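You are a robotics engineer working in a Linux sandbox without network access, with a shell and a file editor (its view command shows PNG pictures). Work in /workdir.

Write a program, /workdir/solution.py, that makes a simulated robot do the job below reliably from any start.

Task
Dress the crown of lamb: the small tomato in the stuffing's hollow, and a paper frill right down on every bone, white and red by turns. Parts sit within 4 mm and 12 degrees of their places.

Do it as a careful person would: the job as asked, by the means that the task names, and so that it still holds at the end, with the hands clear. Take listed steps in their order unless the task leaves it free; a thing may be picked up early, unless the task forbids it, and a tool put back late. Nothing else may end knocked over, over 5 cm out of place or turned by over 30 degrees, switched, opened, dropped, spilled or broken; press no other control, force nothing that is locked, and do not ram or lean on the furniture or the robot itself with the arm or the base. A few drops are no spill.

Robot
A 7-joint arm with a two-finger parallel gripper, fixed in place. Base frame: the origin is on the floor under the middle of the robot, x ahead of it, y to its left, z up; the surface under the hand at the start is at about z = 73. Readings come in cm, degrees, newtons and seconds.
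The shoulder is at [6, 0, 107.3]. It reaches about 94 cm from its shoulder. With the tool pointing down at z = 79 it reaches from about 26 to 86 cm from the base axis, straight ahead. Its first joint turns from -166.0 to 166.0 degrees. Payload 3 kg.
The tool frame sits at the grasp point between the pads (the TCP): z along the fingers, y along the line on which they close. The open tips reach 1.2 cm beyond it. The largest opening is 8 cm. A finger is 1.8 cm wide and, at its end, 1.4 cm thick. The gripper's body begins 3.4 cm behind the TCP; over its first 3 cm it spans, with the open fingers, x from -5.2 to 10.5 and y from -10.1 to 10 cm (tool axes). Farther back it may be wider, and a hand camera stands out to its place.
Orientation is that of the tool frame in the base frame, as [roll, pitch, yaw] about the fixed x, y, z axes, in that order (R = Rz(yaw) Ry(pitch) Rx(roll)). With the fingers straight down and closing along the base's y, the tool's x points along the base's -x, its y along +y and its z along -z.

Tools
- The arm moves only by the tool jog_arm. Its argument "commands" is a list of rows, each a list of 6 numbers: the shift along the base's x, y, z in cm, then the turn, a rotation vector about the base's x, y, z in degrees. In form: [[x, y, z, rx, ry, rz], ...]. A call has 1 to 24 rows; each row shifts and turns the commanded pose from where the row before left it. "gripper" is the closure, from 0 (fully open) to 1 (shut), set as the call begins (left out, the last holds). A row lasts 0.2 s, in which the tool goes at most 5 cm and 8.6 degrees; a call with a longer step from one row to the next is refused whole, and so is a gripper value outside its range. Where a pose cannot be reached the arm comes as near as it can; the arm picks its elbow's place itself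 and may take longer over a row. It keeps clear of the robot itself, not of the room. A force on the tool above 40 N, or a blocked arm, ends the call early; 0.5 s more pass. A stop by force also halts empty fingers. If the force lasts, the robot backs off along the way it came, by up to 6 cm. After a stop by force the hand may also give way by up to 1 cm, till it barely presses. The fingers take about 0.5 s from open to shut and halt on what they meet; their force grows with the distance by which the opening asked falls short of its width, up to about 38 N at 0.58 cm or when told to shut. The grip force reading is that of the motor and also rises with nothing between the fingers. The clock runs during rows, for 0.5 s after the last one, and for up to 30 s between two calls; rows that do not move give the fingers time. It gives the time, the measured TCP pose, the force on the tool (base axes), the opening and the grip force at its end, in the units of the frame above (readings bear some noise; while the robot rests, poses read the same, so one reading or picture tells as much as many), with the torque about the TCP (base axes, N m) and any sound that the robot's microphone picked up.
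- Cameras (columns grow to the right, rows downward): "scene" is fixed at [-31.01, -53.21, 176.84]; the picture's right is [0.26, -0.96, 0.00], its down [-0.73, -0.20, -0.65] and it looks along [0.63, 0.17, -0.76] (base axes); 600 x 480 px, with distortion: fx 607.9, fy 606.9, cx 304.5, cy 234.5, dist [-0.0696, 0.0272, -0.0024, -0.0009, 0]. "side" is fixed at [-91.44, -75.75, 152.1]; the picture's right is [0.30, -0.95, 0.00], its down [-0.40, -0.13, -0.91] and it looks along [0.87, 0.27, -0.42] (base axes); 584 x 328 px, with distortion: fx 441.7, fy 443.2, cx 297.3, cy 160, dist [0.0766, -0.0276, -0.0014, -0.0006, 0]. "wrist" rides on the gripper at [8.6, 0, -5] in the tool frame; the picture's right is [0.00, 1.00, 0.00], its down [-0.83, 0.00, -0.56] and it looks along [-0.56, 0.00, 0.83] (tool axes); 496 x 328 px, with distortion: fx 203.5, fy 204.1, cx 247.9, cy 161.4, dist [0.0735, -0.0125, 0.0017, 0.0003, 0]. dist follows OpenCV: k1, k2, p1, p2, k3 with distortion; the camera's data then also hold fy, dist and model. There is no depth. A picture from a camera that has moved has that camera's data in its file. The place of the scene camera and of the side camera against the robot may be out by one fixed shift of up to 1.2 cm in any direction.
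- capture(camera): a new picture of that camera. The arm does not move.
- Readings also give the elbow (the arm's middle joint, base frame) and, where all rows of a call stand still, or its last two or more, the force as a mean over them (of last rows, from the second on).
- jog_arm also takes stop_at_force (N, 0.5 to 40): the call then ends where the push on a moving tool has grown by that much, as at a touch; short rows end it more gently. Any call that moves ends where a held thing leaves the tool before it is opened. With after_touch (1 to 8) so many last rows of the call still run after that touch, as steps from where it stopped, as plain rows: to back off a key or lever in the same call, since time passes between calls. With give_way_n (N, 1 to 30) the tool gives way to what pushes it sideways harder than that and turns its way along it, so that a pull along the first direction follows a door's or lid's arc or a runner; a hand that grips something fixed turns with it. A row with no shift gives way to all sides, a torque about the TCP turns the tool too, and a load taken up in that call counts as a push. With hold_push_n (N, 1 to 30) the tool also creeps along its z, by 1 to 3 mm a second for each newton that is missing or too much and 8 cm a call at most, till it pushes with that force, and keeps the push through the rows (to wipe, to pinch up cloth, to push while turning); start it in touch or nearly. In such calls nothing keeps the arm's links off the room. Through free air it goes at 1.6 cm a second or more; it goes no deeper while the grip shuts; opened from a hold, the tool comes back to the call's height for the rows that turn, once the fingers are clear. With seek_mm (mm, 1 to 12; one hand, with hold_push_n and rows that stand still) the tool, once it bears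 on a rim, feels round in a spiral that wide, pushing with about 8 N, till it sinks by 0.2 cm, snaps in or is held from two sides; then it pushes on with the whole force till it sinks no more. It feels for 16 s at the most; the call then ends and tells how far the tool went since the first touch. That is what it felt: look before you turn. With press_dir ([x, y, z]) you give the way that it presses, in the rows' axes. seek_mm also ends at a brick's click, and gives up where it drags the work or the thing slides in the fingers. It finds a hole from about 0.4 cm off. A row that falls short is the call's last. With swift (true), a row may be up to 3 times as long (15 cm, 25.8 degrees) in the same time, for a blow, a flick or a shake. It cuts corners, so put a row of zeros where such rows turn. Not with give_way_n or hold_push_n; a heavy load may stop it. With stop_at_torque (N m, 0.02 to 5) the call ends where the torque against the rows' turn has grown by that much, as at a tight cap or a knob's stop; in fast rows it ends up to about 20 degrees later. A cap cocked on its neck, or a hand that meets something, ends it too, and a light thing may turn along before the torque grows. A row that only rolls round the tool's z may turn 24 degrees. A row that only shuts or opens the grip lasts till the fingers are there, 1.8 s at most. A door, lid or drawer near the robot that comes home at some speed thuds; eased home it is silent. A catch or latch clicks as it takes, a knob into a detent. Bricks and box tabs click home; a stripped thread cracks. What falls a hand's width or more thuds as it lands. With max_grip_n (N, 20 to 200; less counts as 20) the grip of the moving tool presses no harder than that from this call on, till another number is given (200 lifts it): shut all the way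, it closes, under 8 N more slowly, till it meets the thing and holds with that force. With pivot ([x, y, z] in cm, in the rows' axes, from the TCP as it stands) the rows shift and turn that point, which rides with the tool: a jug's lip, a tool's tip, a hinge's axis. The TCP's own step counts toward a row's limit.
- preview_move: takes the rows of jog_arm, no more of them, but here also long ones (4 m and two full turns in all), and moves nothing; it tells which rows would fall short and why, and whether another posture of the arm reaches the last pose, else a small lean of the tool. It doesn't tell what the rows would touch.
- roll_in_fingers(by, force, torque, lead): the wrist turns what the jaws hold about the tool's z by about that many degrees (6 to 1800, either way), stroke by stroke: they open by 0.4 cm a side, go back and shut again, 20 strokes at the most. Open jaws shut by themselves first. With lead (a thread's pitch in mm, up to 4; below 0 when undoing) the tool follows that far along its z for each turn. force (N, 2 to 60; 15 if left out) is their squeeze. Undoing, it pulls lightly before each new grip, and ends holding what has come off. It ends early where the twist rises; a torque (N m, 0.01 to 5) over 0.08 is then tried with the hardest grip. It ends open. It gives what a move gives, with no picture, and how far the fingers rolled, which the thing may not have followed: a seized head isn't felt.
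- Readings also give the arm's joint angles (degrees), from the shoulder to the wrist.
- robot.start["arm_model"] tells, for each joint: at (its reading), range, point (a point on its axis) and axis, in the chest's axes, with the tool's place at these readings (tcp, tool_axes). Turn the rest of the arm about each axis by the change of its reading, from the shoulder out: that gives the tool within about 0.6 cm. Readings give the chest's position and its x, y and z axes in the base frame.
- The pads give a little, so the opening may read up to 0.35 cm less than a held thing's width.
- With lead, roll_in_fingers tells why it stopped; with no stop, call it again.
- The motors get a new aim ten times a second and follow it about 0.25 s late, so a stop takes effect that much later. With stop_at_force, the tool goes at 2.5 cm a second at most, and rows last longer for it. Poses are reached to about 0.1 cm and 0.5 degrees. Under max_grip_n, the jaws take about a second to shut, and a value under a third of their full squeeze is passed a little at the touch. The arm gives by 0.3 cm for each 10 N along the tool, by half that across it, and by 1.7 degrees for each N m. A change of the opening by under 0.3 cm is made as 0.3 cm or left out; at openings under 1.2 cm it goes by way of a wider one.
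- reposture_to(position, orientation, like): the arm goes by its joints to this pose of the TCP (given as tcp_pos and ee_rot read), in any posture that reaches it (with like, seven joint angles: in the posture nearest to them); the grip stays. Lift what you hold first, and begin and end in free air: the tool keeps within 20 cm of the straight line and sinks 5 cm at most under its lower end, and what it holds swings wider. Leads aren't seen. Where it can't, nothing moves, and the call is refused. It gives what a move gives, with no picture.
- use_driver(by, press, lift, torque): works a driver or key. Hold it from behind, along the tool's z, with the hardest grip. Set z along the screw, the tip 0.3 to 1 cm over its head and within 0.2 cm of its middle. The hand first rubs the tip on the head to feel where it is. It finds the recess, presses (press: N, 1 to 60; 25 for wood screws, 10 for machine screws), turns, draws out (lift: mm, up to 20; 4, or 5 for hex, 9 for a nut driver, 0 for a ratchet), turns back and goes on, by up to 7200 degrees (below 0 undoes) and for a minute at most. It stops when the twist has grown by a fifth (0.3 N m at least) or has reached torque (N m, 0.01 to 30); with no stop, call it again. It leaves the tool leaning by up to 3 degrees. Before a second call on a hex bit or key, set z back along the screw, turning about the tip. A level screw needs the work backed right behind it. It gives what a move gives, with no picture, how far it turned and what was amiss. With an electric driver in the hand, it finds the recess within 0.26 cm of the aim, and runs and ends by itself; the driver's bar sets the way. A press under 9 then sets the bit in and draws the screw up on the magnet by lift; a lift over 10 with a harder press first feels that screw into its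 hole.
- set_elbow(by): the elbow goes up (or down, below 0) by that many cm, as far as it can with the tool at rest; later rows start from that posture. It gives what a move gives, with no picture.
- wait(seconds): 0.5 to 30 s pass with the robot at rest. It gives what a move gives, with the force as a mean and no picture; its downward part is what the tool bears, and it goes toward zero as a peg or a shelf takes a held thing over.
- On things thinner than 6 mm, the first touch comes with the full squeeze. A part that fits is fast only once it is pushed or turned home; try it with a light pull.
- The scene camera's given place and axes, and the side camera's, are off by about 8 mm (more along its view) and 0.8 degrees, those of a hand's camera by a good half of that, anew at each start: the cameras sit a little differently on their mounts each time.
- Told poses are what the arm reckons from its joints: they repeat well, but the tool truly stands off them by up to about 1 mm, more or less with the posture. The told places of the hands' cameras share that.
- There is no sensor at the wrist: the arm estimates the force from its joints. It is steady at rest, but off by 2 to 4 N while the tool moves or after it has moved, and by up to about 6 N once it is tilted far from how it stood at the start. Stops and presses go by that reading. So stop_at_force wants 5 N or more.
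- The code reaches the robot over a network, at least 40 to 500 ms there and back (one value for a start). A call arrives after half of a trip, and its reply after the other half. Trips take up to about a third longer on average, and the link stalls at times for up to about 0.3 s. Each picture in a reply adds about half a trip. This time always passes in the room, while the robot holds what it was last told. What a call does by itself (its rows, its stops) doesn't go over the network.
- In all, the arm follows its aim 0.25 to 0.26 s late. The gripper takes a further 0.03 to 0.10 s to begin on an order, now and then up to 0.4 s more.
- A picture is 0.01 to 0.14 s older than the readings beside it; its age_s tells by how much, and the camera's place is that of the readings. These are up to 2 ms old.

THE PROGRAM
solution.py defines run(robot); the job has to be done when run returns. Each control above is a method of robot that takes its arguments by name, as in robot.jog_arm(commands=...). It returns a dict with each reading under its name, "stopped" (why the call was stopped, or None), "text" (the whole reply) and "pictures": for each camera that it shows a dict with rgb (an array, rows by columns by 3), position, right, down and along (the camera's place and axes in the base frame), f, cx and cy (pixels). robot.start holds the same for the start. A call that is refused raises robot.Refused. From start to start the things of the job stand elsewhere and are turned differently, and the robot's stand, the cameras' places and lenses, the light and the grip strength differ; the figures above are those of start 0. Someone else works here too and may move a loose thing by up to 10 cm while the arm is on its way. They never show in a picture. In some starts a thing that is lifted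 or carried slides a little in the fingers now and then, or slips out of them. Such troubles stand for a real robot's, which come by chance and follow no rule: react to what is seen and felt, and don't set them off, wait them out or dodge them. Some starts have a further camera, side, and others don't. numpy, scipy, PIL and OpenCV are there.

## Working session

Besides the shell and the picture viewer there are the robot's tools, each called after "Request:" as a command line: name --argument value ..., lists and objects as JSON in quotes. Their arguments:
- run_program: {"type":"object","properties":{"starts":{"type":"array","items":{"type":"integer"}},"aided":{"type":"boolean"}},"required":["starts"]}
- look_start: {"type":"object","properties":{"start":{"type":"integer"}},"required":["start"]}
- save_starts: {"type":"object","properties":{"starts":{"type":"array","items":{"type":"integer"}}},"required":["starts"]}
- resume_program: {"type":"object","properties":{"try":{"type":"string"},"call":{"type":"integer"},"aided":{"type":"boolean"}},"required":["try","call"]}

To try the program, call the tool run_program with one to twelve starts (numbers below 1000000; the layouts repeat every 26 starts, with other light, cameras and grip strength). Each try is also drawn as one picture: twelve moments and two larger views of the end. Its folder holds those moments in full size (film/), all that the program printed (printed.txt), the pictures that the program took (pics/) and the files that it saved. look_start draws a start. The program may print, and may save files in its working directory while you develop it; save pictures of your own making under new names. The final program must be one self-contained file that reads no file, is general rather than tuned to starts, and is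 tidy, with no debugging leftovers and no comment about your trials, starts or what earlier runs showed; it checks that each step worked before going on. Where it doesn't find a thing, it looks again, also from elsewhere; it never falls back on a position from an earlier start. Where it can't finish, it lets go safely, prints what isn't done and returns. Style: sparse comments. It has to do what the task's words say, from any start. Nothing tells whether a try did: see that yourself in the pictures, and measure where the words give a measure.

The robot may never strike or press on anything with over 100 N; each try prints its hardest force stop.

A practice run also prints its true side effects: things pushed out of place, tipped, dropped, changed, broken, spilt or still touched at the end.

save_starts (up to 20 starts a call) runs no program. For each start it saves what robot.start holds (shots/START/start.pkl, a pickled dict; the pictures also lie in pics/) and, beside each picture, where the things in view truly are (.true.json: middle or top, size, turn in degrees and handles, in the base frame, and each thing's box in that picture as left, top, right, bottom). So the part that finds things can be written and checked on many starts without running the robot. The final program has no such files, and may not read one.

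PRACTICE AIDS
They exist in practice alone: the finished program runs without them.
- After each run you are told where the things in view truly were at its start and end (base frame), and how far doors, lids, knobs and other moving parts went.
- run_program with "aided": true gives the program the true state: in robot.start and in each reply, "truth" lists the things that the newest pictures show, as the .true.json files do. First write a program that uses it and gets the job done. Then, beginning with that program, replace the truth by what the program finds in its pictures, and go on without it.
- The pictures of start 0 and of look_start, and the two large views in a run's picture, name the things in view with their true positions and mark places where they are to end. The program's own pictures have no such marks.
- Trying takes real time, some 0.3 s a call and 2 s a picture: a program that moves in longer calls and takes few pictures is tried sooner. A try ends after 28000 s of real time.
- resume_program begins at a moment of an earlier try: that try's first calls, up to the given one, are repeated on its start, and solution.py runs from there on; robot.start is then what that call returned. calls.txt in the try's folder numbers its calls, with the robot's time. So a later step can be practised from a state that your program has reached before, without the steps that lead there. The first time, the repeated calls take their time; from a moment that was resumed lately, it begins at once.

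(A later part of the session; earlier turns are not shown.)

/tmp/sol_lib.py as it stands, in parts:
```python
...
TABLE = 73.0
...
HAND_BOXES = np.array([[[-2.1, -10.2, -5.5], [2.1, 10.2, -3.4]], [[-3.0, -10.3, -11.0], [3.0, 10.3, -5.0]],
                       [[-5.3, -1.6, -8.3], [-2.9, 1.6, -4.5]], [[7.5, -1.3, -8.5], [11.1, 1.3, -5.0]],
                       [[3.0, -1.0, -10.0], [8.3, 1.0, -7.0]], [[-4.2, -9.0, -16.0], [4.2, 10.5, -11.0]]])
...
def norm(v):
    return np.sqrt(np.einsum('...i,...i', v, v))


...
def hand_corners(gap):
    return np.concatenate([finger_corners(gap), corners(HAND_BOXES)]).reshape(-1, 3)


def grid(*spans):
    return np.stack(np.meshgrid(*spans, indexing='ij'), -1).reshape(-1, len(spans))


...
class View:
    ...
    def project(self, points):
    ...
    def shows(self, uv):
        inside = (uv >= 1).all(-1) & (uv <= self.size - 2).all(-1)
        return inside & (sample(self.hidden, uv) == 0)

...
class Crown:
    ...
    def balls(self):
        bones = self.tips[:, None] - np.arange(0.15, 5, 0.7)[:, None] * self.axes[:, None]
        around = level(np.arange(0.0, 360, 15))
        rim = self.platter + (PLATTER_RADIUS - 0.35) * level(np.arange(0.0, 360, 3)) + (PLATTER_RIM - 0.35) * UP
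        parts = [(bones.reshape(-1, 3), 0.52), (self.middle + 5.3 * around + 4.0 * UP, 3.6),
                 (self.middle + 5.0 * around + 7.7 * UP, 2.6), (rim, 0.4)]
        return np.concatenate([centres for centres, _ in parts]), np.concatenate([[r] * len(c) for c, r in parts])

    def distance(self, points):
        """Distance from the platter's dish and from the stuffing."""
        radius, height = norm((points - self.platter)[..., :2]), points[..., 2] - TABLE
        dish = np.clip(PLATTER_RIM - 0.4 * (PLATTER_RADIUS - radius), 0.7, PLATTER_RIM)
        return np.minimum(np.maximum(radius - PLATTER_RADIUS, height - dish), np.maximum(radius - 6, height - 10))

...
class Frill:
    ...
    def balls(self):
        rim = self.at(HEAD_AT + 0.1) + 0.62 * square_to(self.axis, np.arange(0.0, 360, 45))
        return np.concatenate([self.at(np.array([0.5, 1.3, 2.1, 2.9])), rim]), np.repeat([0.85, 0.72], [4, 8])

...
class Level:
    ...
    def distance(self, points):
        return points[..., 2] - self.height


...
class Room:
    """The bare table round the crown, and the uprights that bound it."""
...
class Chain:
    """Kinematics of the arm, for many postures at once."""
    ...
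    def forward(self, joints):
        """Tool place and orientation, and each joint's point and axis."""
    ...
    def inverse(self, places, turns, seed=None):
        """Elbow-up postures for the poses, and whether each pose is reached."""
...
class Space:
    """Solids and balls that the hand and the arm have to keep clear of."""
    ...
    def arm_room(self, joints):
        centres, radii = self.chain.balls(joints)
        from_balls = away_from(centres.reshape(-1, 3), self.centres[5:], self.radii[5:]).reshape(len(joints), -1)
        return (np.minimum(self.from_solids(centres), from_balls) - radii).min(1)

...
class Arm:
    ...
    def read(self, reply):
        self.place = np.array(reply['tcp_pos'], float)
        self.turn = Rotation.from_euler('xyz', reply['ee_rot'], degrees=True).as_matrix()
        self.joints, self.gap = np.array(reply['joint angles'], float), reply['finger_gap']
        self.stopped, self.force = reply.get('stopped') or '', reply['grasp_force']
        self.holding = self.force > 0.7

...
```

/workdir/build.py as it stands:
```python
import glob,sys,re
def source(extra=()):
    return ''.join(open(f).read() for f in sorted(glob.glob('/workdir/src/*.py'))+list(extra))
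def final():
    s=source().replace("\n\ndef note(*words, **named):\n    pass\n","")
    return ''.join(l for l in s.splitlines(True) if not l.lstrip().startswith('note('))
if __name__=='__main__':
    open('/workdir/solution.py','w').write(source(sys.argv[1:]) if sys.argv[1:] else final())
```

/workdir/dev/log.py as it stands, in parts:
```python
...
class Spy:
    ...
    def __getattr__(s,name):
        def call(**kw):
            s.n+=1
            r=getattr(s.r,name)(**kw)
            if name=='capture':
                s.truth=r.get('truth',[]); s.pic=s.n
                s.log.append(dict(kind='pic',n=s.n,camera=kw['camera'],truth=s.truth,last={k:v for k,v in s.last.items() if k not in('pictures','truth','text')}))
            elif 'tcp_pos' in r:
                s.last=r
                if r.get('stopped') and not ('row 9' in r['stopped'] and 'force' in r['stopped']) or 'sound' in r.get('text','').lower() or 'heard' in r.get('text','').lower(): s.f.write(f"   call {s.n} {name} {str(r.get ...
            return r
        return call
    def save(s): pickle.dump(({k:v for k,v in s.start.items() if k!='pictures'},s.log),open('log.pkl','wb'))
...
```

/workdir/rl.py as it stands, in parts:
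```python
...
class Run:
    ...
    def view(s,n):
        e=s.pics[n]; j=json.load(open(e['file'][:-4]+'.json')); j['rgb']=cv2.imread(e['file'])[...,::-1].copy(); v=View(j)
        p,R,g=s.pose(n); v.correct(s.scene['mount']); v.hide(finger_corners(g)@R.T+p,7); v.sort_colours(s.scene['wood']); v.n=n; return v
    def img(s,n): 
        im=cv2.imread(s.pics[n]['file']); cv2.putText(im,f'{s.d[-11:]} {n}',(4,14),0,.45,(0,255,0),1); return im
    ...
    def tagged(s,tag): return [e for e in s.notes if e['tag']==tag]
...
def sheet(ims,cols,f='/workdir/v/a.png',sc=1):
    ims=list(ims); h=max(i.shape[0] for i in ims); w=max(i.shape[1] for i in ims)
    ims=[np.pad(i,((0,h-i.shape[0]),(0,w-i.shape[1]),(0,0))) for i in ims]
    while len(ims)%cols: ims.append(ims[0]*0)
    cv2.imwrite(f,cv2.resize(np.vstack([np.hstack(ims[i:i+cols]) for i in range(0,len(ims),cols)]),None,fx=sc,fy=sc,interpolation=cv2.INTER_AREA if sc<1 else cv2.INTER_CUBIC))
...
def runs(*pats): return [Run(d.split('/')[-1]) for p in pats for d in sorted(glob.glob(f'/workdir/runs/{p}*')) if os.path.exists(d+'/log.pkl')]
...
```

View /workdir/v/a.png

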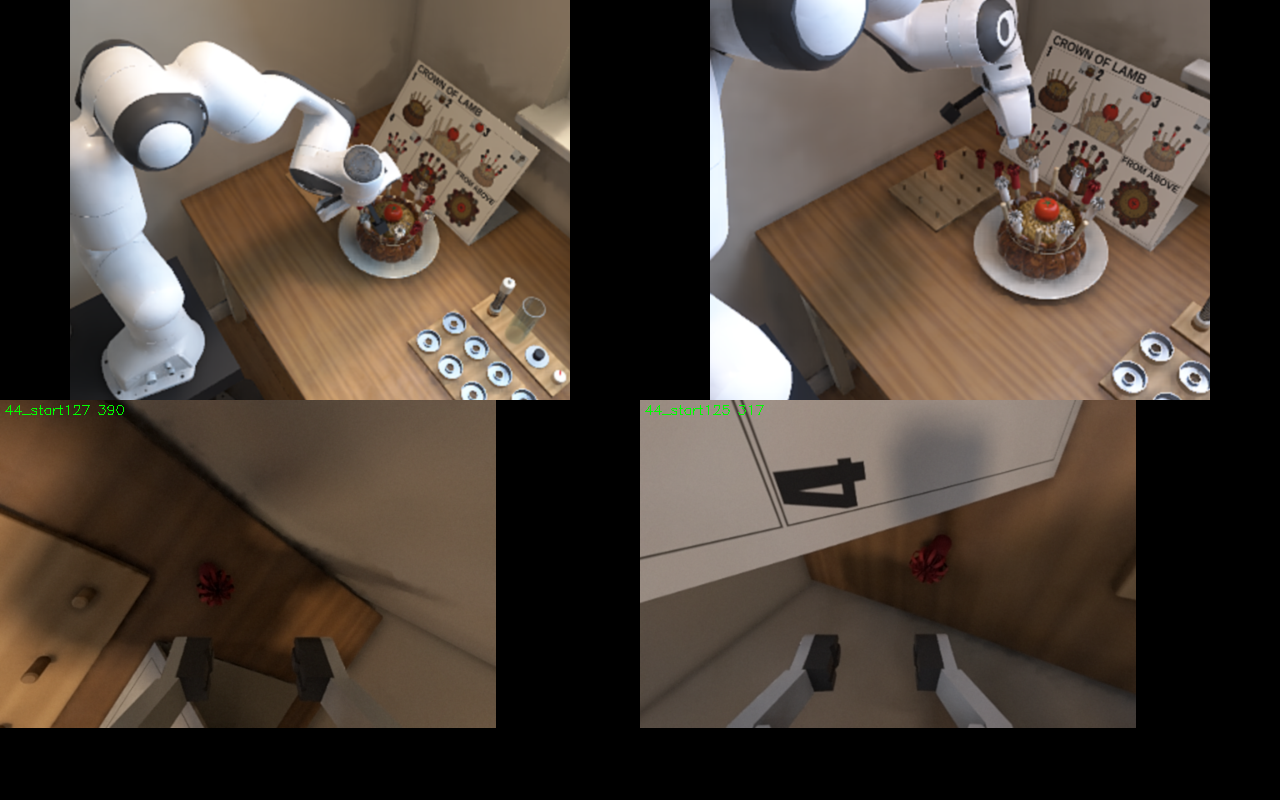

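```bash
cd /workdir && cat lib.py | head -30; cat > t_leaf.py <<'EOF'
from rl import *
ims=[]
for name,stop in (('044_start127',[79.72,30.71,85.27]),('044_start125',[85.24,34.56,79.18])):
    R=Run(name); ns=sorted(R.pics)[:6]; V=[R.view(n) for n in ns]
    ch=Chain(R.start)
    room=Room(V,R.crown,ch.shoulder)
    mv=[e['move'] for e in R.tagged('move') if len(e['move']['grip']['shut'])>2 and e['move']['grip']['shut'][-1]<2]
    for m in mv: print('take',m['taken'][0].round(1),m['taken'][1].round(2).tolist())
    tool=mv[0]['taken'][1]
    for u in room.uprights:
        print(name,u.point.round(1),u.normal.round(2),u.ends,u.behind, 'ends at',[(u.point+e*u.along).round(1) for e in u.ends if np.isfinite(e)])
        pts=hand_corners(4)@tool.T+stop; d=u.distance(pts); i=d.argmin(); print('   nearest',d[i].round(2),hand_corners(4)[i],pts[i].round(1))
        # dense
        D=np.concatenate([grid(*[np.linspace(a,b,15) for a,b in zip(*box)]) for box in HAND_BOXES]); d=u.distance(D@tool.T+stop); i=d.argmin(); print('   dense',d[i].round(2),D[i].round(1),(D[i]@tool.T+stop).round(1))
    for n in sorted(R.pics):
        pass
    for v in V[:6]:
        im=R.img(v.n)
        for u in room.uprights:
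            if np.isfinite(u.ends[0]):
                sl=np.cross(u.normal,u.along); sl*=np.sign(sl[2])
                for e in u.ends:
                    P=u.point+e*u.along+np.outer(np.arange(0,35,.3),sl); uv=v.project(P)
                    for p,ok in zip(uv,v.shows(uv)):
                        if ok: cv2.circle(im,tuple(np.round(p).astype(int).tolist()),1,(0,255,255),-1)
        ims.append(im)
sheet(ims,3)
EOF
python t_leaf.py
```

```text
import build as _b, pickle, glob, os, time, sys
open('/tmp/sol_lib.py','w').write(_b.source())
exec(compile(_b.source(),'/tmp/sol_lib.py','exec'))
take [80.  32.5 77.4] [[-0.07, -0.88, 0.47], [-1.0, 0.09, 0.03], [-0.07, -0.47, -0.88]]
take [80.3 32.5 77.4] [[-0.63, 0.77, 0.09], [0.72, 0.55, 0.42], [0.28, 0.33, -0.9]]
044_start127 [69.2 39.  73. ] [-0. -1.  0.] (-inf, inf) 1.0 ends at []
   nearest 3.99 [-5.3  1.6 -4.5] [76.5 36.  88.9]
   dense 3.99 [-5.3  1.6 -4.5] [76.5 36.  88.9]
044_start127 [80.4 -1.9 73. ] [-0.9  -0.03  0.44] (np.float64(-28.5), np.float64(15.5)) 0 ends at [array([79.6, 26.6, 73. ]), array([ 80.9, -17.4,  73. ])]
   nearest 2.24 [  2.1 -10.2  -3.4] [86.9 27.6 92.9]
   dense 2.24 [  2.1 -10.2  -3.4] [86.9 27.6 92.9]
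044_start127 [104.4 -47.2  73. ] [-1. -0.  0.] (-inf, inf) 1.0 ends at []
   nearest 18.06 [ -2.1 -10.2  -3.4] [87.2 31.8 93.2]
   dense 18.06 [ -2.1 -10.2  -3.4] [87.2 31.8 93.2]
take [85.2 34.6 77.4] [[-0.07, -0.88, 0.47], [-1.0, 0.06, -0.03], [-0.0, -0.47, -0.88]]
take [84.8 34.2 77.4] [[0.44, -0.0, 0.9], [0.0, -1.0, -0.0], [0.9, -0.0, -0.44]]
044_start125 [69.7 43.9 73. ] [-0. -1.  0.] (-inf, inf) 1.0 ends at []
   nearest 4.72 [-5.3  1.6 -8.3] [80.3 40.2 85.8]
   dense 4.72 [-5.3  1.6 -8.3] [80.3 40.2 85.8]
044_start125 [80.5 -2.9 73. ] [-0.9  -0.03  0.44] (np.float64(-32.5), np.float64(11.0)) 0 ends at [array([79.5, 29.5, 73. ]), array([ 80.8, -13.9,  73. ])]
   nearest 1.2 [  3.  -10.3  -5. ] [91.8 31.1 88.4]
   dense 1.2 [  3.  -10.3  -5. ] [91.8 31.1 88.4]
044_start125 [104.3 -40.2  73. ] [-1.   -0.01  0.  ] (-inf, inf) 1.0 ends at []
   nearest 12.02 [ -2.1 -10.2  -3.4] [92.8 36.2 87. ]
   dense 12.02 [ -2.1 -10.2  -3.4] [92.8 36.2 87. ]
```

View /workdir/v/a.png

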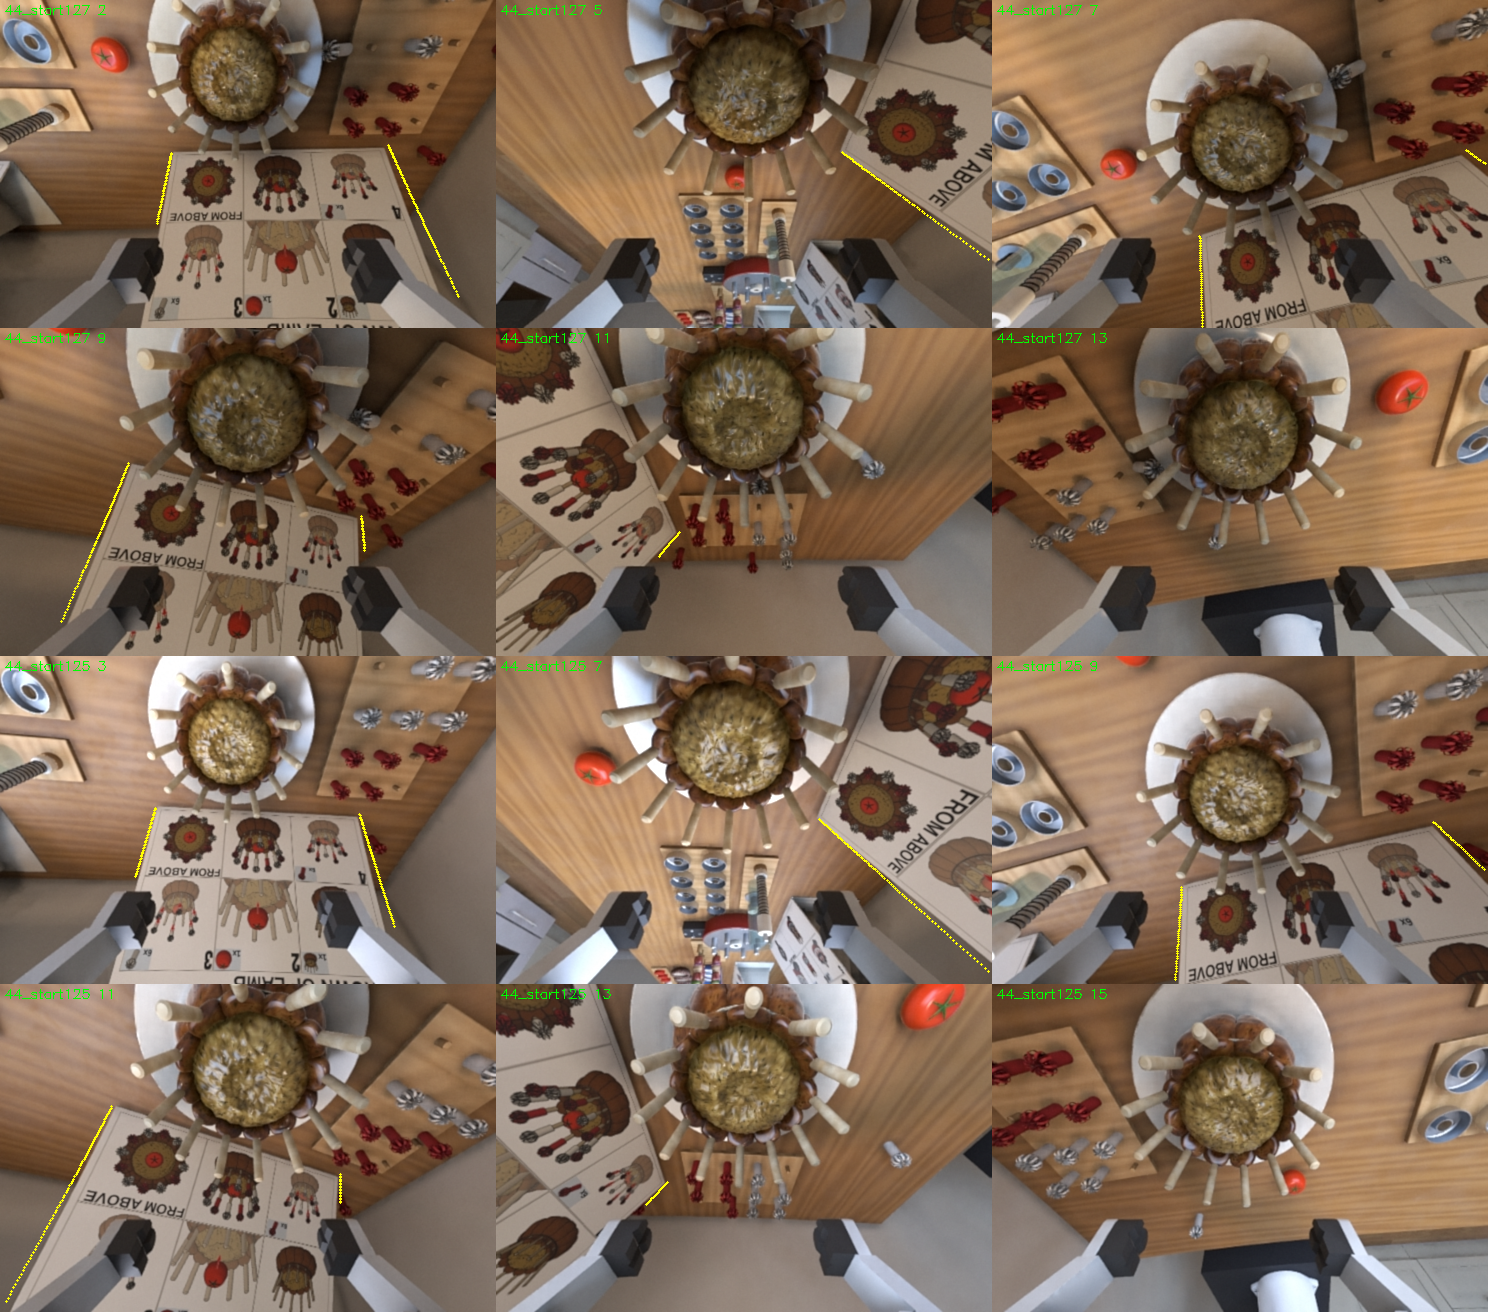

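```bash
cd /workdir && cp solution.py old/log_044.py && cat src/f_chain.py && cat > solution.py <<'EOF'
def run(robot):
    s=robot.start
    print(s['text'][:1500])
    for cam in ('scene','side','wrist'):
        try: robot.capture(camera=cam)
        except robot.Refused as e: print(e)
EOF
```

```text
class Chain:
    """Kinematics of the arm, for many postures at once."""

    def __init__(self, start):
        model, chest = start['arm_model'], np.array(start['chest position'], float)
        self.home = np.array(model['at'], float)
        self.limits = np.array(model['range'], float) + [5, -5]
        self.limits[3, 0] = 36
        self.points = np.array(model['point'], float) + chest
        self.axes = unit(model['axis'])
        self.tcp = np.array(model['tcp'], float) + chest
        self.tool = Rotation.from_matrix(np.array(model['tool_axes'], float).T).as_matrix()
        self.shoulder = self.points[0]
        self.skew = np.cross(np.eye(3), self.axes[:, None])

    def forward(self, joints):
        """Tool place and orientation, and each joint's point and axis."""
        angles = np.radians(joints - self.home)[..., None, None]
        turns = np.eye(3) + np.sin(angles) * self.skew + (1 - np.cos(angles)) * (self.skew @ self.skew)
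        total, place = np.eye(3), np.broadcast_to(self.shoulder, (len(joints), 3))
        points, axes = [], []
        for i, after in enumerate([*self.points[1:], self.tcp]):
            total = total @ turns[:, i]
            points.append(place)
            axes.append(total @ self.axes[i])
            place = place + total @ (after - self.points[i])
        return place, total @ self.tool, np.stack(points, 1), np.stack(axes, 1)

    def inverse(self, places, turns, seed=None):
        """Elbow-up postures for the poses, and whether each pose is reached."""
        joints = self.guess(places, turns) if seed is None else np.array(np.broadcast_to(seed, (len(places), 7)))
        busy, reached = np.arange(len(places)), np.zeros(len(places), bool)
        for _ in range(30):
            q = joints[busy]
            place, tool, points, axes = self.forward(q)
            error = np.hstack([places[busy] - place, 20 * np.radians(turn_between(tool, turns[busy]))])
            done = norm(error) < 0.03
            reached[busy[done]] = True
            jacobian = np.concatenate([np.cross(axes, place[:, None] - points), 20 * axes], 2)
            normal = jacobian @ np.swapaxes(jacobian, 1, 2) + 1.5 * np.eye(7)
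            pull = jacobian @ error[..., None]
            normal[:, 2, 2] += 400
            pull[:, 2, 0] -= 400 * np.radians(q[:, 2])
            step = np.degrees(np.linalg.solve(normal, pull)[..., 0])
            step *= np.minimum(1, 25 / np.maximum(abs(step).max(1, keepdims=True), 1e-9))
            busy = busy[~done]
            joints[busy] = np.clip((q + step)[~done], *self.limits.T)
            if not len(busy):
                break
        return joints, reached

    def guess(self, places, turns):
        heading = bearing(places - self.shoulder)
        roll = bearing(np.stack([turns[:, 1, 1] - turns[:, 0, 0], -turns[:, 1, 0] - turns[:, 0, 1]], -1))
        joints = np.tile([0.0, 30, 0, 100, 0, 50, 0], (len(places), 1))
        joints[:, 0], joints[:, 6] = heading, wrap(heading - roll + 45) - 45
        return joints

    def balls(self, joints):
        """The wrist, forearm and elbow as balls: centres and radii."""
        place, tool, points, axes = self.forward(joints)
        wrist, along, across = points[:, 5], axes[:, 4], axes[:, 5]
        elbow, neck = points[:, 3], place - 21 * tool[..., 2]
        balls = [(wrist - across, 5.6), (wrist + 7.3 * across, 6.0), (wrist + 7.5 * across - 7 * along, 5.2),
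                 (wrist + 6 * across - 13 * along, 5.5), (wrist + 2 * across - 19 * along, 6.2),
                 (wrist - 26 * along, 6.5), (elbow, 11.0), (neck, 5.0), ((neck + wrist) / 2, 5.2),
                 (neck - 4.5 * tool[..., 2], 5.4)]
        return np.stack([b[0] for b in balls], 1), np.array([b[1] for b in balls])


def strain(joints):
    """How near each posture is to a stretched or folded elbow, a straight wrist or the end of the last joint."""
    elbow, wrist, roll = joints[:, 3], joints[:, 5], joints[:, 6]
    parts = [(55 - elbow) / 25, (elbow - 145) / 15, (25 - abs(wrist)) / 18, (abs(roll + 45) - 140) / 25]
    return (np.maximum(parts, 0) ** 2).sum(0)
```

Request:
resume_program --try "044_start127" --call 314

```text
start 127: the program ran to its end; ended at 609 s after 3 calls; force stops 1, the hardest at 40 N; side effects: none; picture: runs/045_start127/film.png
truly, at the start (base frame, cm): paper frill middle [56.1, 27.7, 76.4], turned 90.0 degrees; paper frill middle [62.9, 35.5, 75.4], turned 67.0 degrees; paper frill middle [56.1, 22.1, 76.4], turned 90.0 degrees; paper frill middle [67.7, 22.2, 76.4], turned 90.0 degrees; paper frill middle [46.5, 6.6, 75.4], turned 44.0 degrees; paper frill middle [68.2, 15.4, 76.4], turned -164.0 degrees; paper frill middle [54.9, 33.9, 75.4], turned -103.0 degrees; paper frill middle [80.0, 32.8, 75.4], turned -170.0 degrees; paper frill middle [61.9, 22.2, 76.4], turned 90.0 degrees; paper frill middle [73.5, 22.2, 76.4], turned 90.0 degrees; paper frill middle [62.1, 11.7, 75.0], turned -2.0 degrees; paper frill middle [73.5, 16.6, 76.4], turned 90.0 degrees; small tomato middle [62.7, -21.3, 74.8], turned 101.0 degrees
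truly, at the end (base frame, cm): paper frill middle [72.8, -3.0, 86.7], turned 63.0 degrees; paper frill middle [57.5, 1.1, 86.7], turned 45.0 degrees; paper frill middle [68.7, 4.1, 86.7], turned 84.0 degrees; paper frill middle [64.5, 5.1, 86.7], turned 137.0 degrees; paper frill middle [68.6, -10.2, 86.7], turned 106.0 degrees; paper frill middle [71.7, -7.2, 86.7], turned -59.0 degrees; paper frill middle [56.2, -3.0, 86.7], turned 24.0 degrees; paper frill middle [80.0, 32.8, 75.4], turned -170.0 degrees; paper frill middle [60.3, -10.2, 86.7], turned 83.0 degrees; paper frill middle [71.7, 1.1, 86.7], turned 46.0 degrees; paper frill middle [60.5, 4.2, 86.7], turned -77.0 degrees; paper frill middle [64.5, -11.3, 86.7], turned 29.0 degrees; small tomato middle [64.6, -3.2, 83.9], turned -79.0 degrees; frill board middle [64.8, 22.2, 74.3], turned -90.0 degrees; crown roast leaflet middle [89.4, 4.6, 86.3], turned -89.0 degrees; lamb crown roast middle [64.5, -3.0, 80.5], turned -90.0 degrees
t: 607.5
tcp_pos: [79.71, 30.71, 85.3]
ee_rot: [-153.5, 3.7, -94.3]
ft_force: [0.9, 0.5, 1.5]
ft_torque: [-0.21, 0.13, 0.16]
finger_gap: 3.6
grasp_force: 0.1
joint angles: [41.1, 53.7, -22.0, 82.5, 13.7, 22.2, -65.0]
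elbow: [30.6, 17.4, 119.81]
joints allow a turn about the tool's z of: [210.0, -180.0]
the forearm leant on something, up to 11 N
chest position: [0.0, -0.0, 107.31]
chest axes: [[1.0, 0.0001, 0.0001], [-0.0001, 1.0, 0.0003], [-0.0001, -0.0003, 1.0]]
stops so far: 1, the hardest at 40 N
stopped in row 13: the force on the tool passed its limit at 40 N (the readings are from after the stop); the commanded pose is now the measured one
```

```bash
cd /workdir && cp old/log_044.py solution.py; ls runs/045_start127/pics | tail; python - <<'EOF'
from rl import *
fs=sorted(glob.glob('runs/045_start127/pics/*.png'))[-3:]
print(fs)
sheet([cv2.imread(f) for f in fs],2,sc=1.3)
R=Run('044_start127'); ch=Chain(R.start)
q=np.array([[41.1, 53.7, -22.0, 82.5, 13.7, 22.2, -65.0]])
c,r=ch.balls(q); print(np.c_[c[0].round(1),r,(c[0][:,1]+r).round(1)])
p,t,_,_=ch.forward(q); q2=ch.inverse(p,t)[0]; print(q2.round(0)); c,r=ch.balls(q2); print(np.c_[c[0].round(1),r,(c[0][:,1]+r).round(1)])
EOF
grep -l "leant" runs/*/printed.txt | head
```

```text
360_scene.json
360_scene.png
361_side.json
361_side.png
362_wrist.json
362_wrist.png
['runs/045_start127/pics/360_scene.png', 'runs/045_start127/pics/361_side.png', 'runs/045_start127/pics/362_wrist.png']
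[[ 63.4  26.4 100.1   5.6  32. ]
 [ 60.8  34.2  99.1   6.   40.2]
 [ 55.6  33.4 103.7   5.2  38.6]
 [ 51.7  31.1 107.9   5.5  36.6]
 [ 48.5  26.4 112.4   6.2  32.6]
 [ 44.   23.5 117.3   6.5  30. ]
 [ 30.6  17.4 119.9  11.   28.4]
 [ 70.3  30.2 104.1   5.   35.2]
 [ 66.7  28.8 102.    5.2  34. ]
 [ 68.3  30.1 108.1   5.4  35.5]]
[[ 23.  51.  -0.  82. -23.  23. -43.]]
[[ 65.2  23.7 101.    5.6  29.3]
 [ 60.2  29.9  98.7   6.   35.9]
 [ 55.4  28.1 103.4   5.2  33.3]
 [ 52.2  25.3 107.9   5.5  30.8]
 [ 50.6  20.6 113.1   6.2  26.8]
 [ 47.   17.1 118.4   6.5  23.6]
 [ 33.5  11.5 120.8  11.   22.5]
 [ 70.3  30.2 104.1   5.   35.2]
 [ 67.5  27.3 102.4   5.2  32.5]
 [ 68.3  30.1 108.1   5.4  35.5]]
runs/045_start127/printed.txt
```

View /workdir/v/a.png

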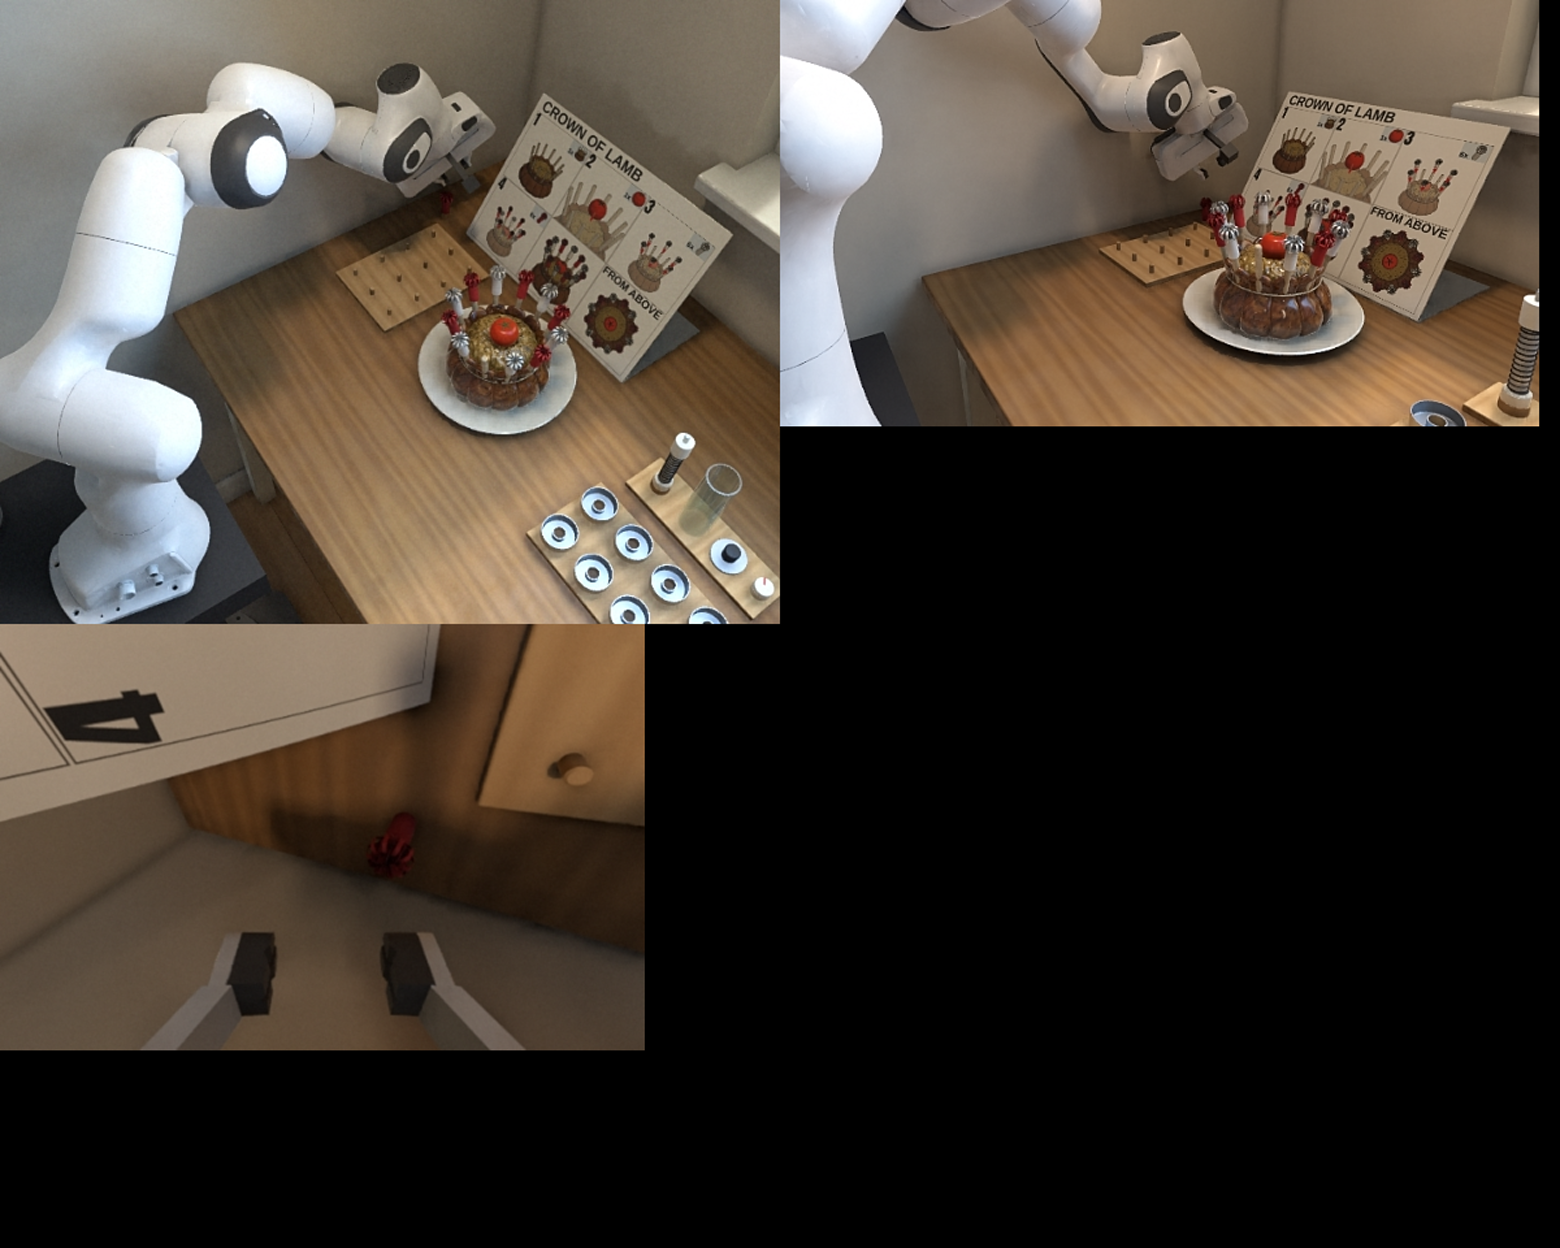

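```bash
cd /workdir && cat > t_drift.py <<'EOF'
from rl import *
for R in runs('044','039'):
    ns=sorted(R.pics)[:6]; V=[R.view(n) for n in ns]; ch=Chain(R.start); room=Room(V,R.crown,ch.shoulder)
    sp=Space(ch,[Level(TABLE),*room.uprights,R.crown],[R.crown.balls()],[],0)
    Q=np.array([R.pics[n]['last']['joint angles'] for n in sorted(R.pics)],float); p,t,_,_=ch.forward(Q); Q2,ok=ch.inverse(p,t)
    a,b=sp.arm_room(Q),sp.arm_room(Q2); d=norm(ch.balls(Q)[0]-ch.balls(Q2)[0]).max(1)
    print(R.d[-11:],'drift med %.1f max %.1f'%(np.median(d),d.max()),'rooms<4:',[(n,round(x,1),round(y,1)) for n,x,y in zip(sorted(R.pics),a.tolist(),b.tolist()) if min(x,y)<4])
EOF
python t_drift.py; cat > solution.py <<'EOF'
def run(robot):
    def show(r): print(r['t'],r['tcp_pos'],r['ee_rot'],r['joint angles'],r['elbow'],r.get('stopped'),[l for l in r['text'].splitlines() if ':' not in l])
    show(robot.start)
    for by in (0.5,2,5):
        try: show(robot.set_elbow(by=by))
        except robot.Refused as e: print(e)
EOF
```

```text
44_start116 drift med 1.3 max 4.7 rooms<4: [(154, 3.9, 4.5), (396, 3.3, 3.3), (447, 2.0, 1.9)]
44_start125 drift med 0.9 max 4.6 rooms<4: [(65, 3.5, 3.5), (114, 4.0, 5.1), (317, 3.8, 3.8), (350, 3.6, 3.6)]
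44_start127 drift med 1.0 max 3.8 rooms<4: [(22, 3.9, 3.9), (296, 1.9, 1.9), (343, 3.9, 3.9), (390, 4.3, 3.7)]
44_start129 drift med 0.5 max 5.0 rooms<4: [(22, 3.5, 3.5), (326, 3.1, 3.1), (345, 3.1, 3.0)]
44_start136 drift med 0.7 max 4.5 rooms<4: [(23, 3.4, 3.4), (76, 2.7, 2.7), (291, 4.4, 3.8)]
44_start137 drift med 0.9 max 4.9 rooms<4: [(32, 3.4, 3.4), (205, 4.3, 2.7), (358, 3.3, 3.3), (444, 3.4, 3.4)]
44_start142 drift med 1.3 max 4.8 rooms<4: [(83, 3.9, 3.9), (426, 3.1, 2.1)]
44_start155 drift med 1.2 max 5.2 rooms<4: [(25, 3.4, 3.4), (351, 3.1, 3.0), (368, 3.0, 2.9)]
44_start168 drift med 1.1 max 4.8 rooms<4: [(29, 3.4, 3.4), (72, 2.7, 2.7), (471, 3.5, 3.5), (525, 4.1, 3.5)]
39_start103 drift med 1.2 max 4.4 rooms<4: [(22, 3.3, 3.3), (42, 3.4, 3.4), (81, 3.8, 3.4), (335, 3.1, 3.1), (350, 3.3, 3.2)]
39_start111 drift med 1.3 max 6.2 rooms<4: [(30, 3.9, 3.9), (57, 3.8, 3.8), (208, 3.1, 2.9), (325, 5.8, 3.6)]
39_start112 drift med 1.3 max 4.7 rooms<4: [(211, 3.1, 3.1)]
39_start113 drift med 1.0 max 5.0 rooms<4: [(22, 3.1, 3.1), (305, 3.1, 3.2)]
39_start114 drift med 1.2 max 5.3 rooms<4: [(145, 3.9, 5.5), (283, 2.9, 2.9), (411, 2.9, 2.9), (446, 3.6, 3.6), (453, 4.5, 3.7), (520, 3.0, 3.0), (556, 3.6, 3.6), (639, 2.9, 2.9)]
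39_start115 drift med 1.0 max 3.9 rooms<4: [(23, 3.6, 3.6), (224, 3.0, 4.1), (300, 1.8, 1.7)]
39_start116 drift med 1.1 max 4.9 rooms<4: [(347, 3.3, 2.5), (386, 3.3, 3.3), (432, 2.6, 2.4), (560, 3.6, 3.6), (607, 2.3, 2.5), (636, 3.2, 3.2), (684, 2.3, 2.6), (713, 3.4, 3.4), (761, 2.2, 2.4), (790, 3.2, 3.2), (838, 2.2, 2.5), (841, 2.5, 1.9)]
39_start117 drift med 0.7 max 4.9 rooms<4: [(25, 3.4, 3.4), (269, 3.6, 4.4)]
39_start118 drift med 1.2 max 4.7 rooms<4: [(389, 3.3, 3.3)]
39_start119 drift med 0.9 max 4.6 rooms<4: [(22, 3.5, 3.5), (192, 4.9, 4.0), (328, 6.2, 4.0)]
39_start120 drift med 0.8 max 4.9 rooms<4: [(22, 3.2, 3.2), (292, 3.1, 3.1), (311, 2.7, 2.7)]
39_start121 drift med 1.9 max 4.8 rooms<4: [(69, 4.5, 3.2), (320, 4.0, 2.5)]
```

Request:
resume_program --try "044_start127" --call 314

```text
start 127: the program ran to its end; ended at 611 s after 3 calls; force stops 1, the hardest at 40 N; side effects: none; picture: runs/046_start127/film.png
truly, at the start (base frame, cm): paper frill middle [56.1, 27.7, 76.4], turned 90.0 degrees; paper frill middle [62.9, 35.5, 75.4], turned 67.0 degrees; paper frill middle [56.1, 22.1, 76.4], turned 90.0 degrees; paper frill middle [67.7, 22.2, 76.4], turned 90.0 degrees; paper frill middle [46.5, 6.6, 75.4], turned 44.0 degrees; paper frill middle [68.2, 15.4, 76.4], turned -164.0 degrees; paper frill middle [54.9, 33.9, 75.4], turned -103.0 degrees; paper frill middle [80.0, 32.8, 75.4], turned -170.0 degrees; paper frill middle [61.9, 22.2, 76.4], turned 90.0 degrees; paper frill middle [73.5, 22.2, 76.4], turned 90.0 degrees; paper frill middle [62.1, 11.7, 75.0], turned -2.0 degrees; paper frill middle [73.5, 16.6, 76.4], turned 90.0 degrees; small tomato middle [62.7, -21.3, 74.8], turned 101.0 degrees
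truly, at the end (base frame, cm): paper frill middle [72.8, -3.0, 86.7], turned 63.0 degrees; paper frill middle [57.5, 1.1, 86.7], turned 45.0 degrees; paper frill middle [68.7, 4.1, 86.7], turned 84.0 degrees; paper frill middle [64.5, 5.1, 86.7], turned 137.0 degrees; paper frill middle [68.6, -10.2, 86.7], turned 106.0 degrees; paper frill middle [71.7, -7.2, 86.7], turned -59.0 degrees; paper frill middle [56.2, -3.0, 86.7], turned 24.0 degrees; paper frill middle [80.0, 32.8, 75.4], turned -170.0 degrees; paper frill middle [60.3, -10.2, 86.7], turned 83.0 degrees; paper frill middle [71.7, 1.1, 86.7], turned 46.0 degrees; paper frill middle [60.5, 4.2, 86.7], turned -77.0 degrees; paper frill middle [64.5, -11.3, 86.7], turned 29.0 degrees; small tomato middle [64.6, -3.2, 83.9], turned -79.0 degrees; frill board middle [64.8, 22.2, 74.3], turned -90.0 degrees; crown roast leaflet middle [89.4, 4.6, 86.3], turned -89.0 degrees; lamb crown roast middle [64.5, -3.0, 80.5], turned -90.0 degrees
607.5 [79.71, 30.71, 85.3] [-153.5, 3.7, -94.3] [41.1, 53.7, -22.0, 82.5, 13.7, 22.2, -65.0] [30.6, 17.4, 119.81] stopped in row 13: the force on the tool passed its limit at 40 N (the readings are from after the stop); the commanded pose is now the measured one ['the forearm leant on something, up to 11 N']
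608.5 [79.69, 30.73, 85.26] [-153.5, 3.7, -94.3] [41.0, 53.7, -21.8, 82.5, 13.8, 22.1, -65.1] [30.6, 17.4, 119.81] None ['the forearm leant on something, up to 8 N']
609.8 [79.64, 30.84, 85.25] [-153.5, 3.7, -94.3] [35.8, 52.2, -15.5, 82.9, 2.6, 21.5, -58.3] [31.5, 15.7, 120.43] None []
610.8 [79.66, 30.79, 85.25] [-153.5, 3.7, -94.3] [35.8, 52.2, -15.5, 82.9, 2.7, 21.5, -58.3] [31.5, 15.7, 120.43] None []
```

```bash
cd /workdir && cat > solution.py <<'EOF'
def run(robot):
    s=robot.start
    print(s['text'][:1500])
    for cam in ('scene','side','wrist'):
        try: robot.capture(camera=cam)
        except robot.Refused as e: print(e)
EOF
```

```text
(no output)
```

Request:
resume_program --try "044_start125" --call 319

```text
start 125: the program ran to its end; ended at 542 s after 3 calls; force stops 0; side effects: none; picture: runs/047_start125/film.png
truly, at the start (base frame, cm): paper frill middle [54.8, 32.6, 76.4], turned 90.0 degrees; paper frill middle [65.0, 32.9, 76.4], turned 174.0 degrees; paper frill middle [54.8, 27.0, 76.4], turned 90.0 degrees; paper frill middle [66.4, 27.0, 76.4], turned 90.0 degrees; paper frill middle [37.9, 15.5, 75.4], turned 24.0 degrees; paper frill middle [66.4, 21.4, 76.4], turned 90.0 degrees; paper frill middle [60.6, 32.6, 76.4], turned 90.0 degrees; paper frill middle [85.4, 34.1, 75.4], turned -162.0 degrees; paper frill middle [60.6, 27.0, 76.4], turned 90.0 degrees; paper frill middle [72.2, 27.0, 76.4], turned 90.0 degrees; paper frill middle [60.6, 21.4, 76.4], turned 90.0 degrees; paper frill middle [72.2, 21.4, 76.4], turned 90.0 degrees; small tomato middle [46.1, -4.9, 74.8], turned -15.0 degrees
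truly, at the end (base frame, cm): paper frill middle [60.4, 9.2, 86.7], turned 144.0 degrees; paper frill middle [57.5, 6.2, 86.7], turned -110.0 degrees; paper frill middle [60.4, -5.1, 86.7], turned 82.0 degrees; paper frill middle [64.5, 10.3, 86.7], turned 121.0 degrees; paper frill middle [56.2, 1.9, 86.7], turned 84.0 degrees; paper frill middle [71.7, -2.0, 86.7], turned 174.0 degrees; paper frill middle [68.7, 9.2, 86.7], turned -121.0 degrees; paper frill middle [85.5, 34.1, 75.4], turned -162.0 degrees; paper frill middle [72.8, 2.1, 86.7], turned 61.0 degrees; paper frill middle [64.6, -6.1, 86.7], turned 112.0 degrees; paper frill middle [68.7, -5.1, 86.7], turned 145.0 degrees; paper frill middle [71.7, 6.2, 86.7], turned -25.0 degrees; small tomato middle [64.6, 2.0, 83.9], turned 75.0 degrees; frill board middle [63.5, 27.0, 74.3], turned -90.0 degrees; crown roast leaflet middle [89.4, 7.8, 86.3], turned -90.0 degrees; lamb crown roast middle [64.5, 2.0, 80.5], turned -90.0 degrees
t: 541.3
tcp_pos: [85.32, 34.59, 79.26]
ee_rot: [-152.0, 0.0, -93.7]
ft_force: [-0.1, -0.5, 3.2]
ft_torque: [-0.16, 0.23, 0.21]
finger_gap: 3.62
grasp_force: 0.0
joint angles: [24.8, 77.3, 0.4, 42.1, -22.2, 37.7, -46.6]
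elbow: [35.6, 13.7, 106.2]
joints allow a turn about the tool's z of: [180.0, -170.0]
chest position: [-0.02, -0.01, 107.31]
chest axes: [[1.0, 0.0, 0.0001], [0.0, 1.0, 0.0], [-0.0001, 0.0, 1.0]]
stopped in row 3: the force on the tool changed by as much as was asked; the commanded pose now lies on the row's line, as far along as the tool got
```

```bash
cd /workdir && cp old/log_044.py solution.py; python - <<'EOF'
from rl import *
fs=sorted(glob.glob('runs/047_start125/pics/*.png'))[-3:]
print(fs)
ims=[cv2.imread(f) for f in fs]
sheet([cv2.resize(i,None,fx=1.5,fy=1.5,interpolation=cv2.INTER_CUBIC) for i in ims[-2:]],2)
EOF
```

```text
['runs/047_start125/pics/365_scene.png', 'runs/047_start125/pics/366_side.png', 'runs/047_start125/pics/367_wrist.png']
```

View /workdir/v/a.png

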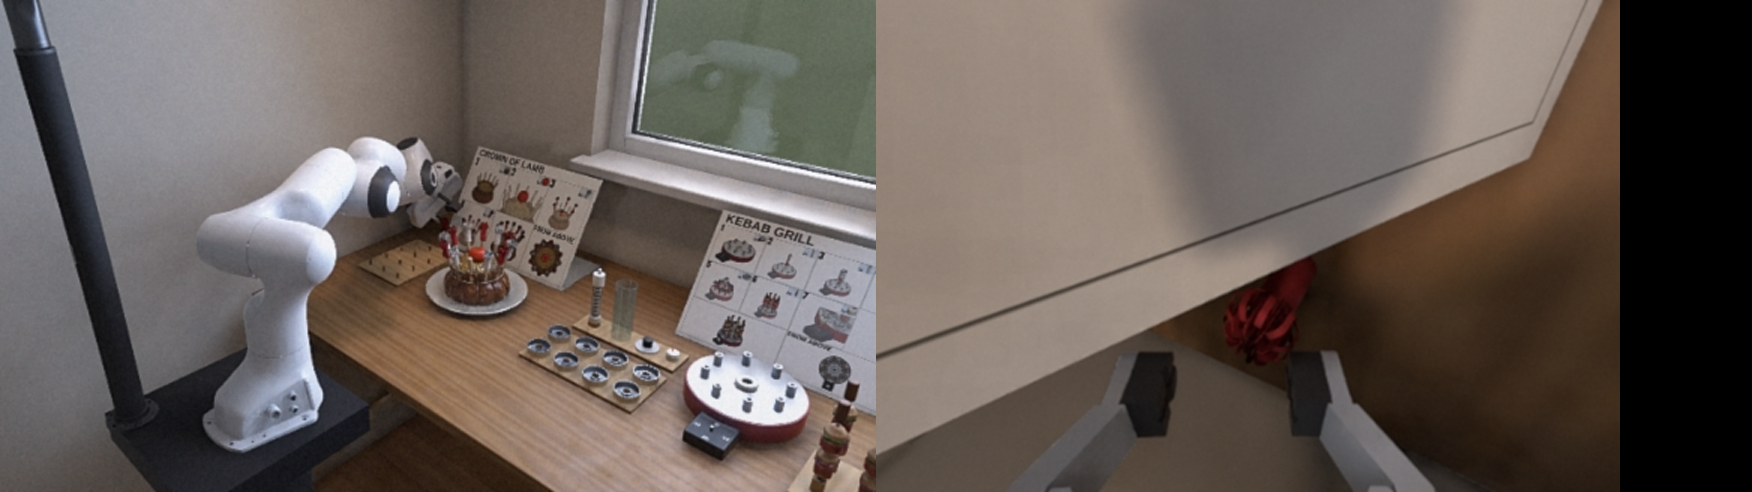

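```bash
cd /workdir && python - <<'EOF'
s=open('dev/log.py').read()
s=s.replace("""            elif 'tcp_pos' in r:
""","""            elif 'tcp_pos' in r:
                s.log.append(dict(kind='jog',n=s.n,name=name,kw=kw,before=s.last['joint angles'],after=r['joint angles'],stopped=r.get('stopped'),t=r['t']))
                if 'leant' in r.get('text',''): s.f.write(f"   call {s.n} LEANT {[l for l in r['text'].splitlines() if 'leant' in l]} at {r['tcp_pos']}\\n")
""")
open('dev/log.py','w').write(s)
EOF
python build.py dev/log.py
```

```text
(no output)
```

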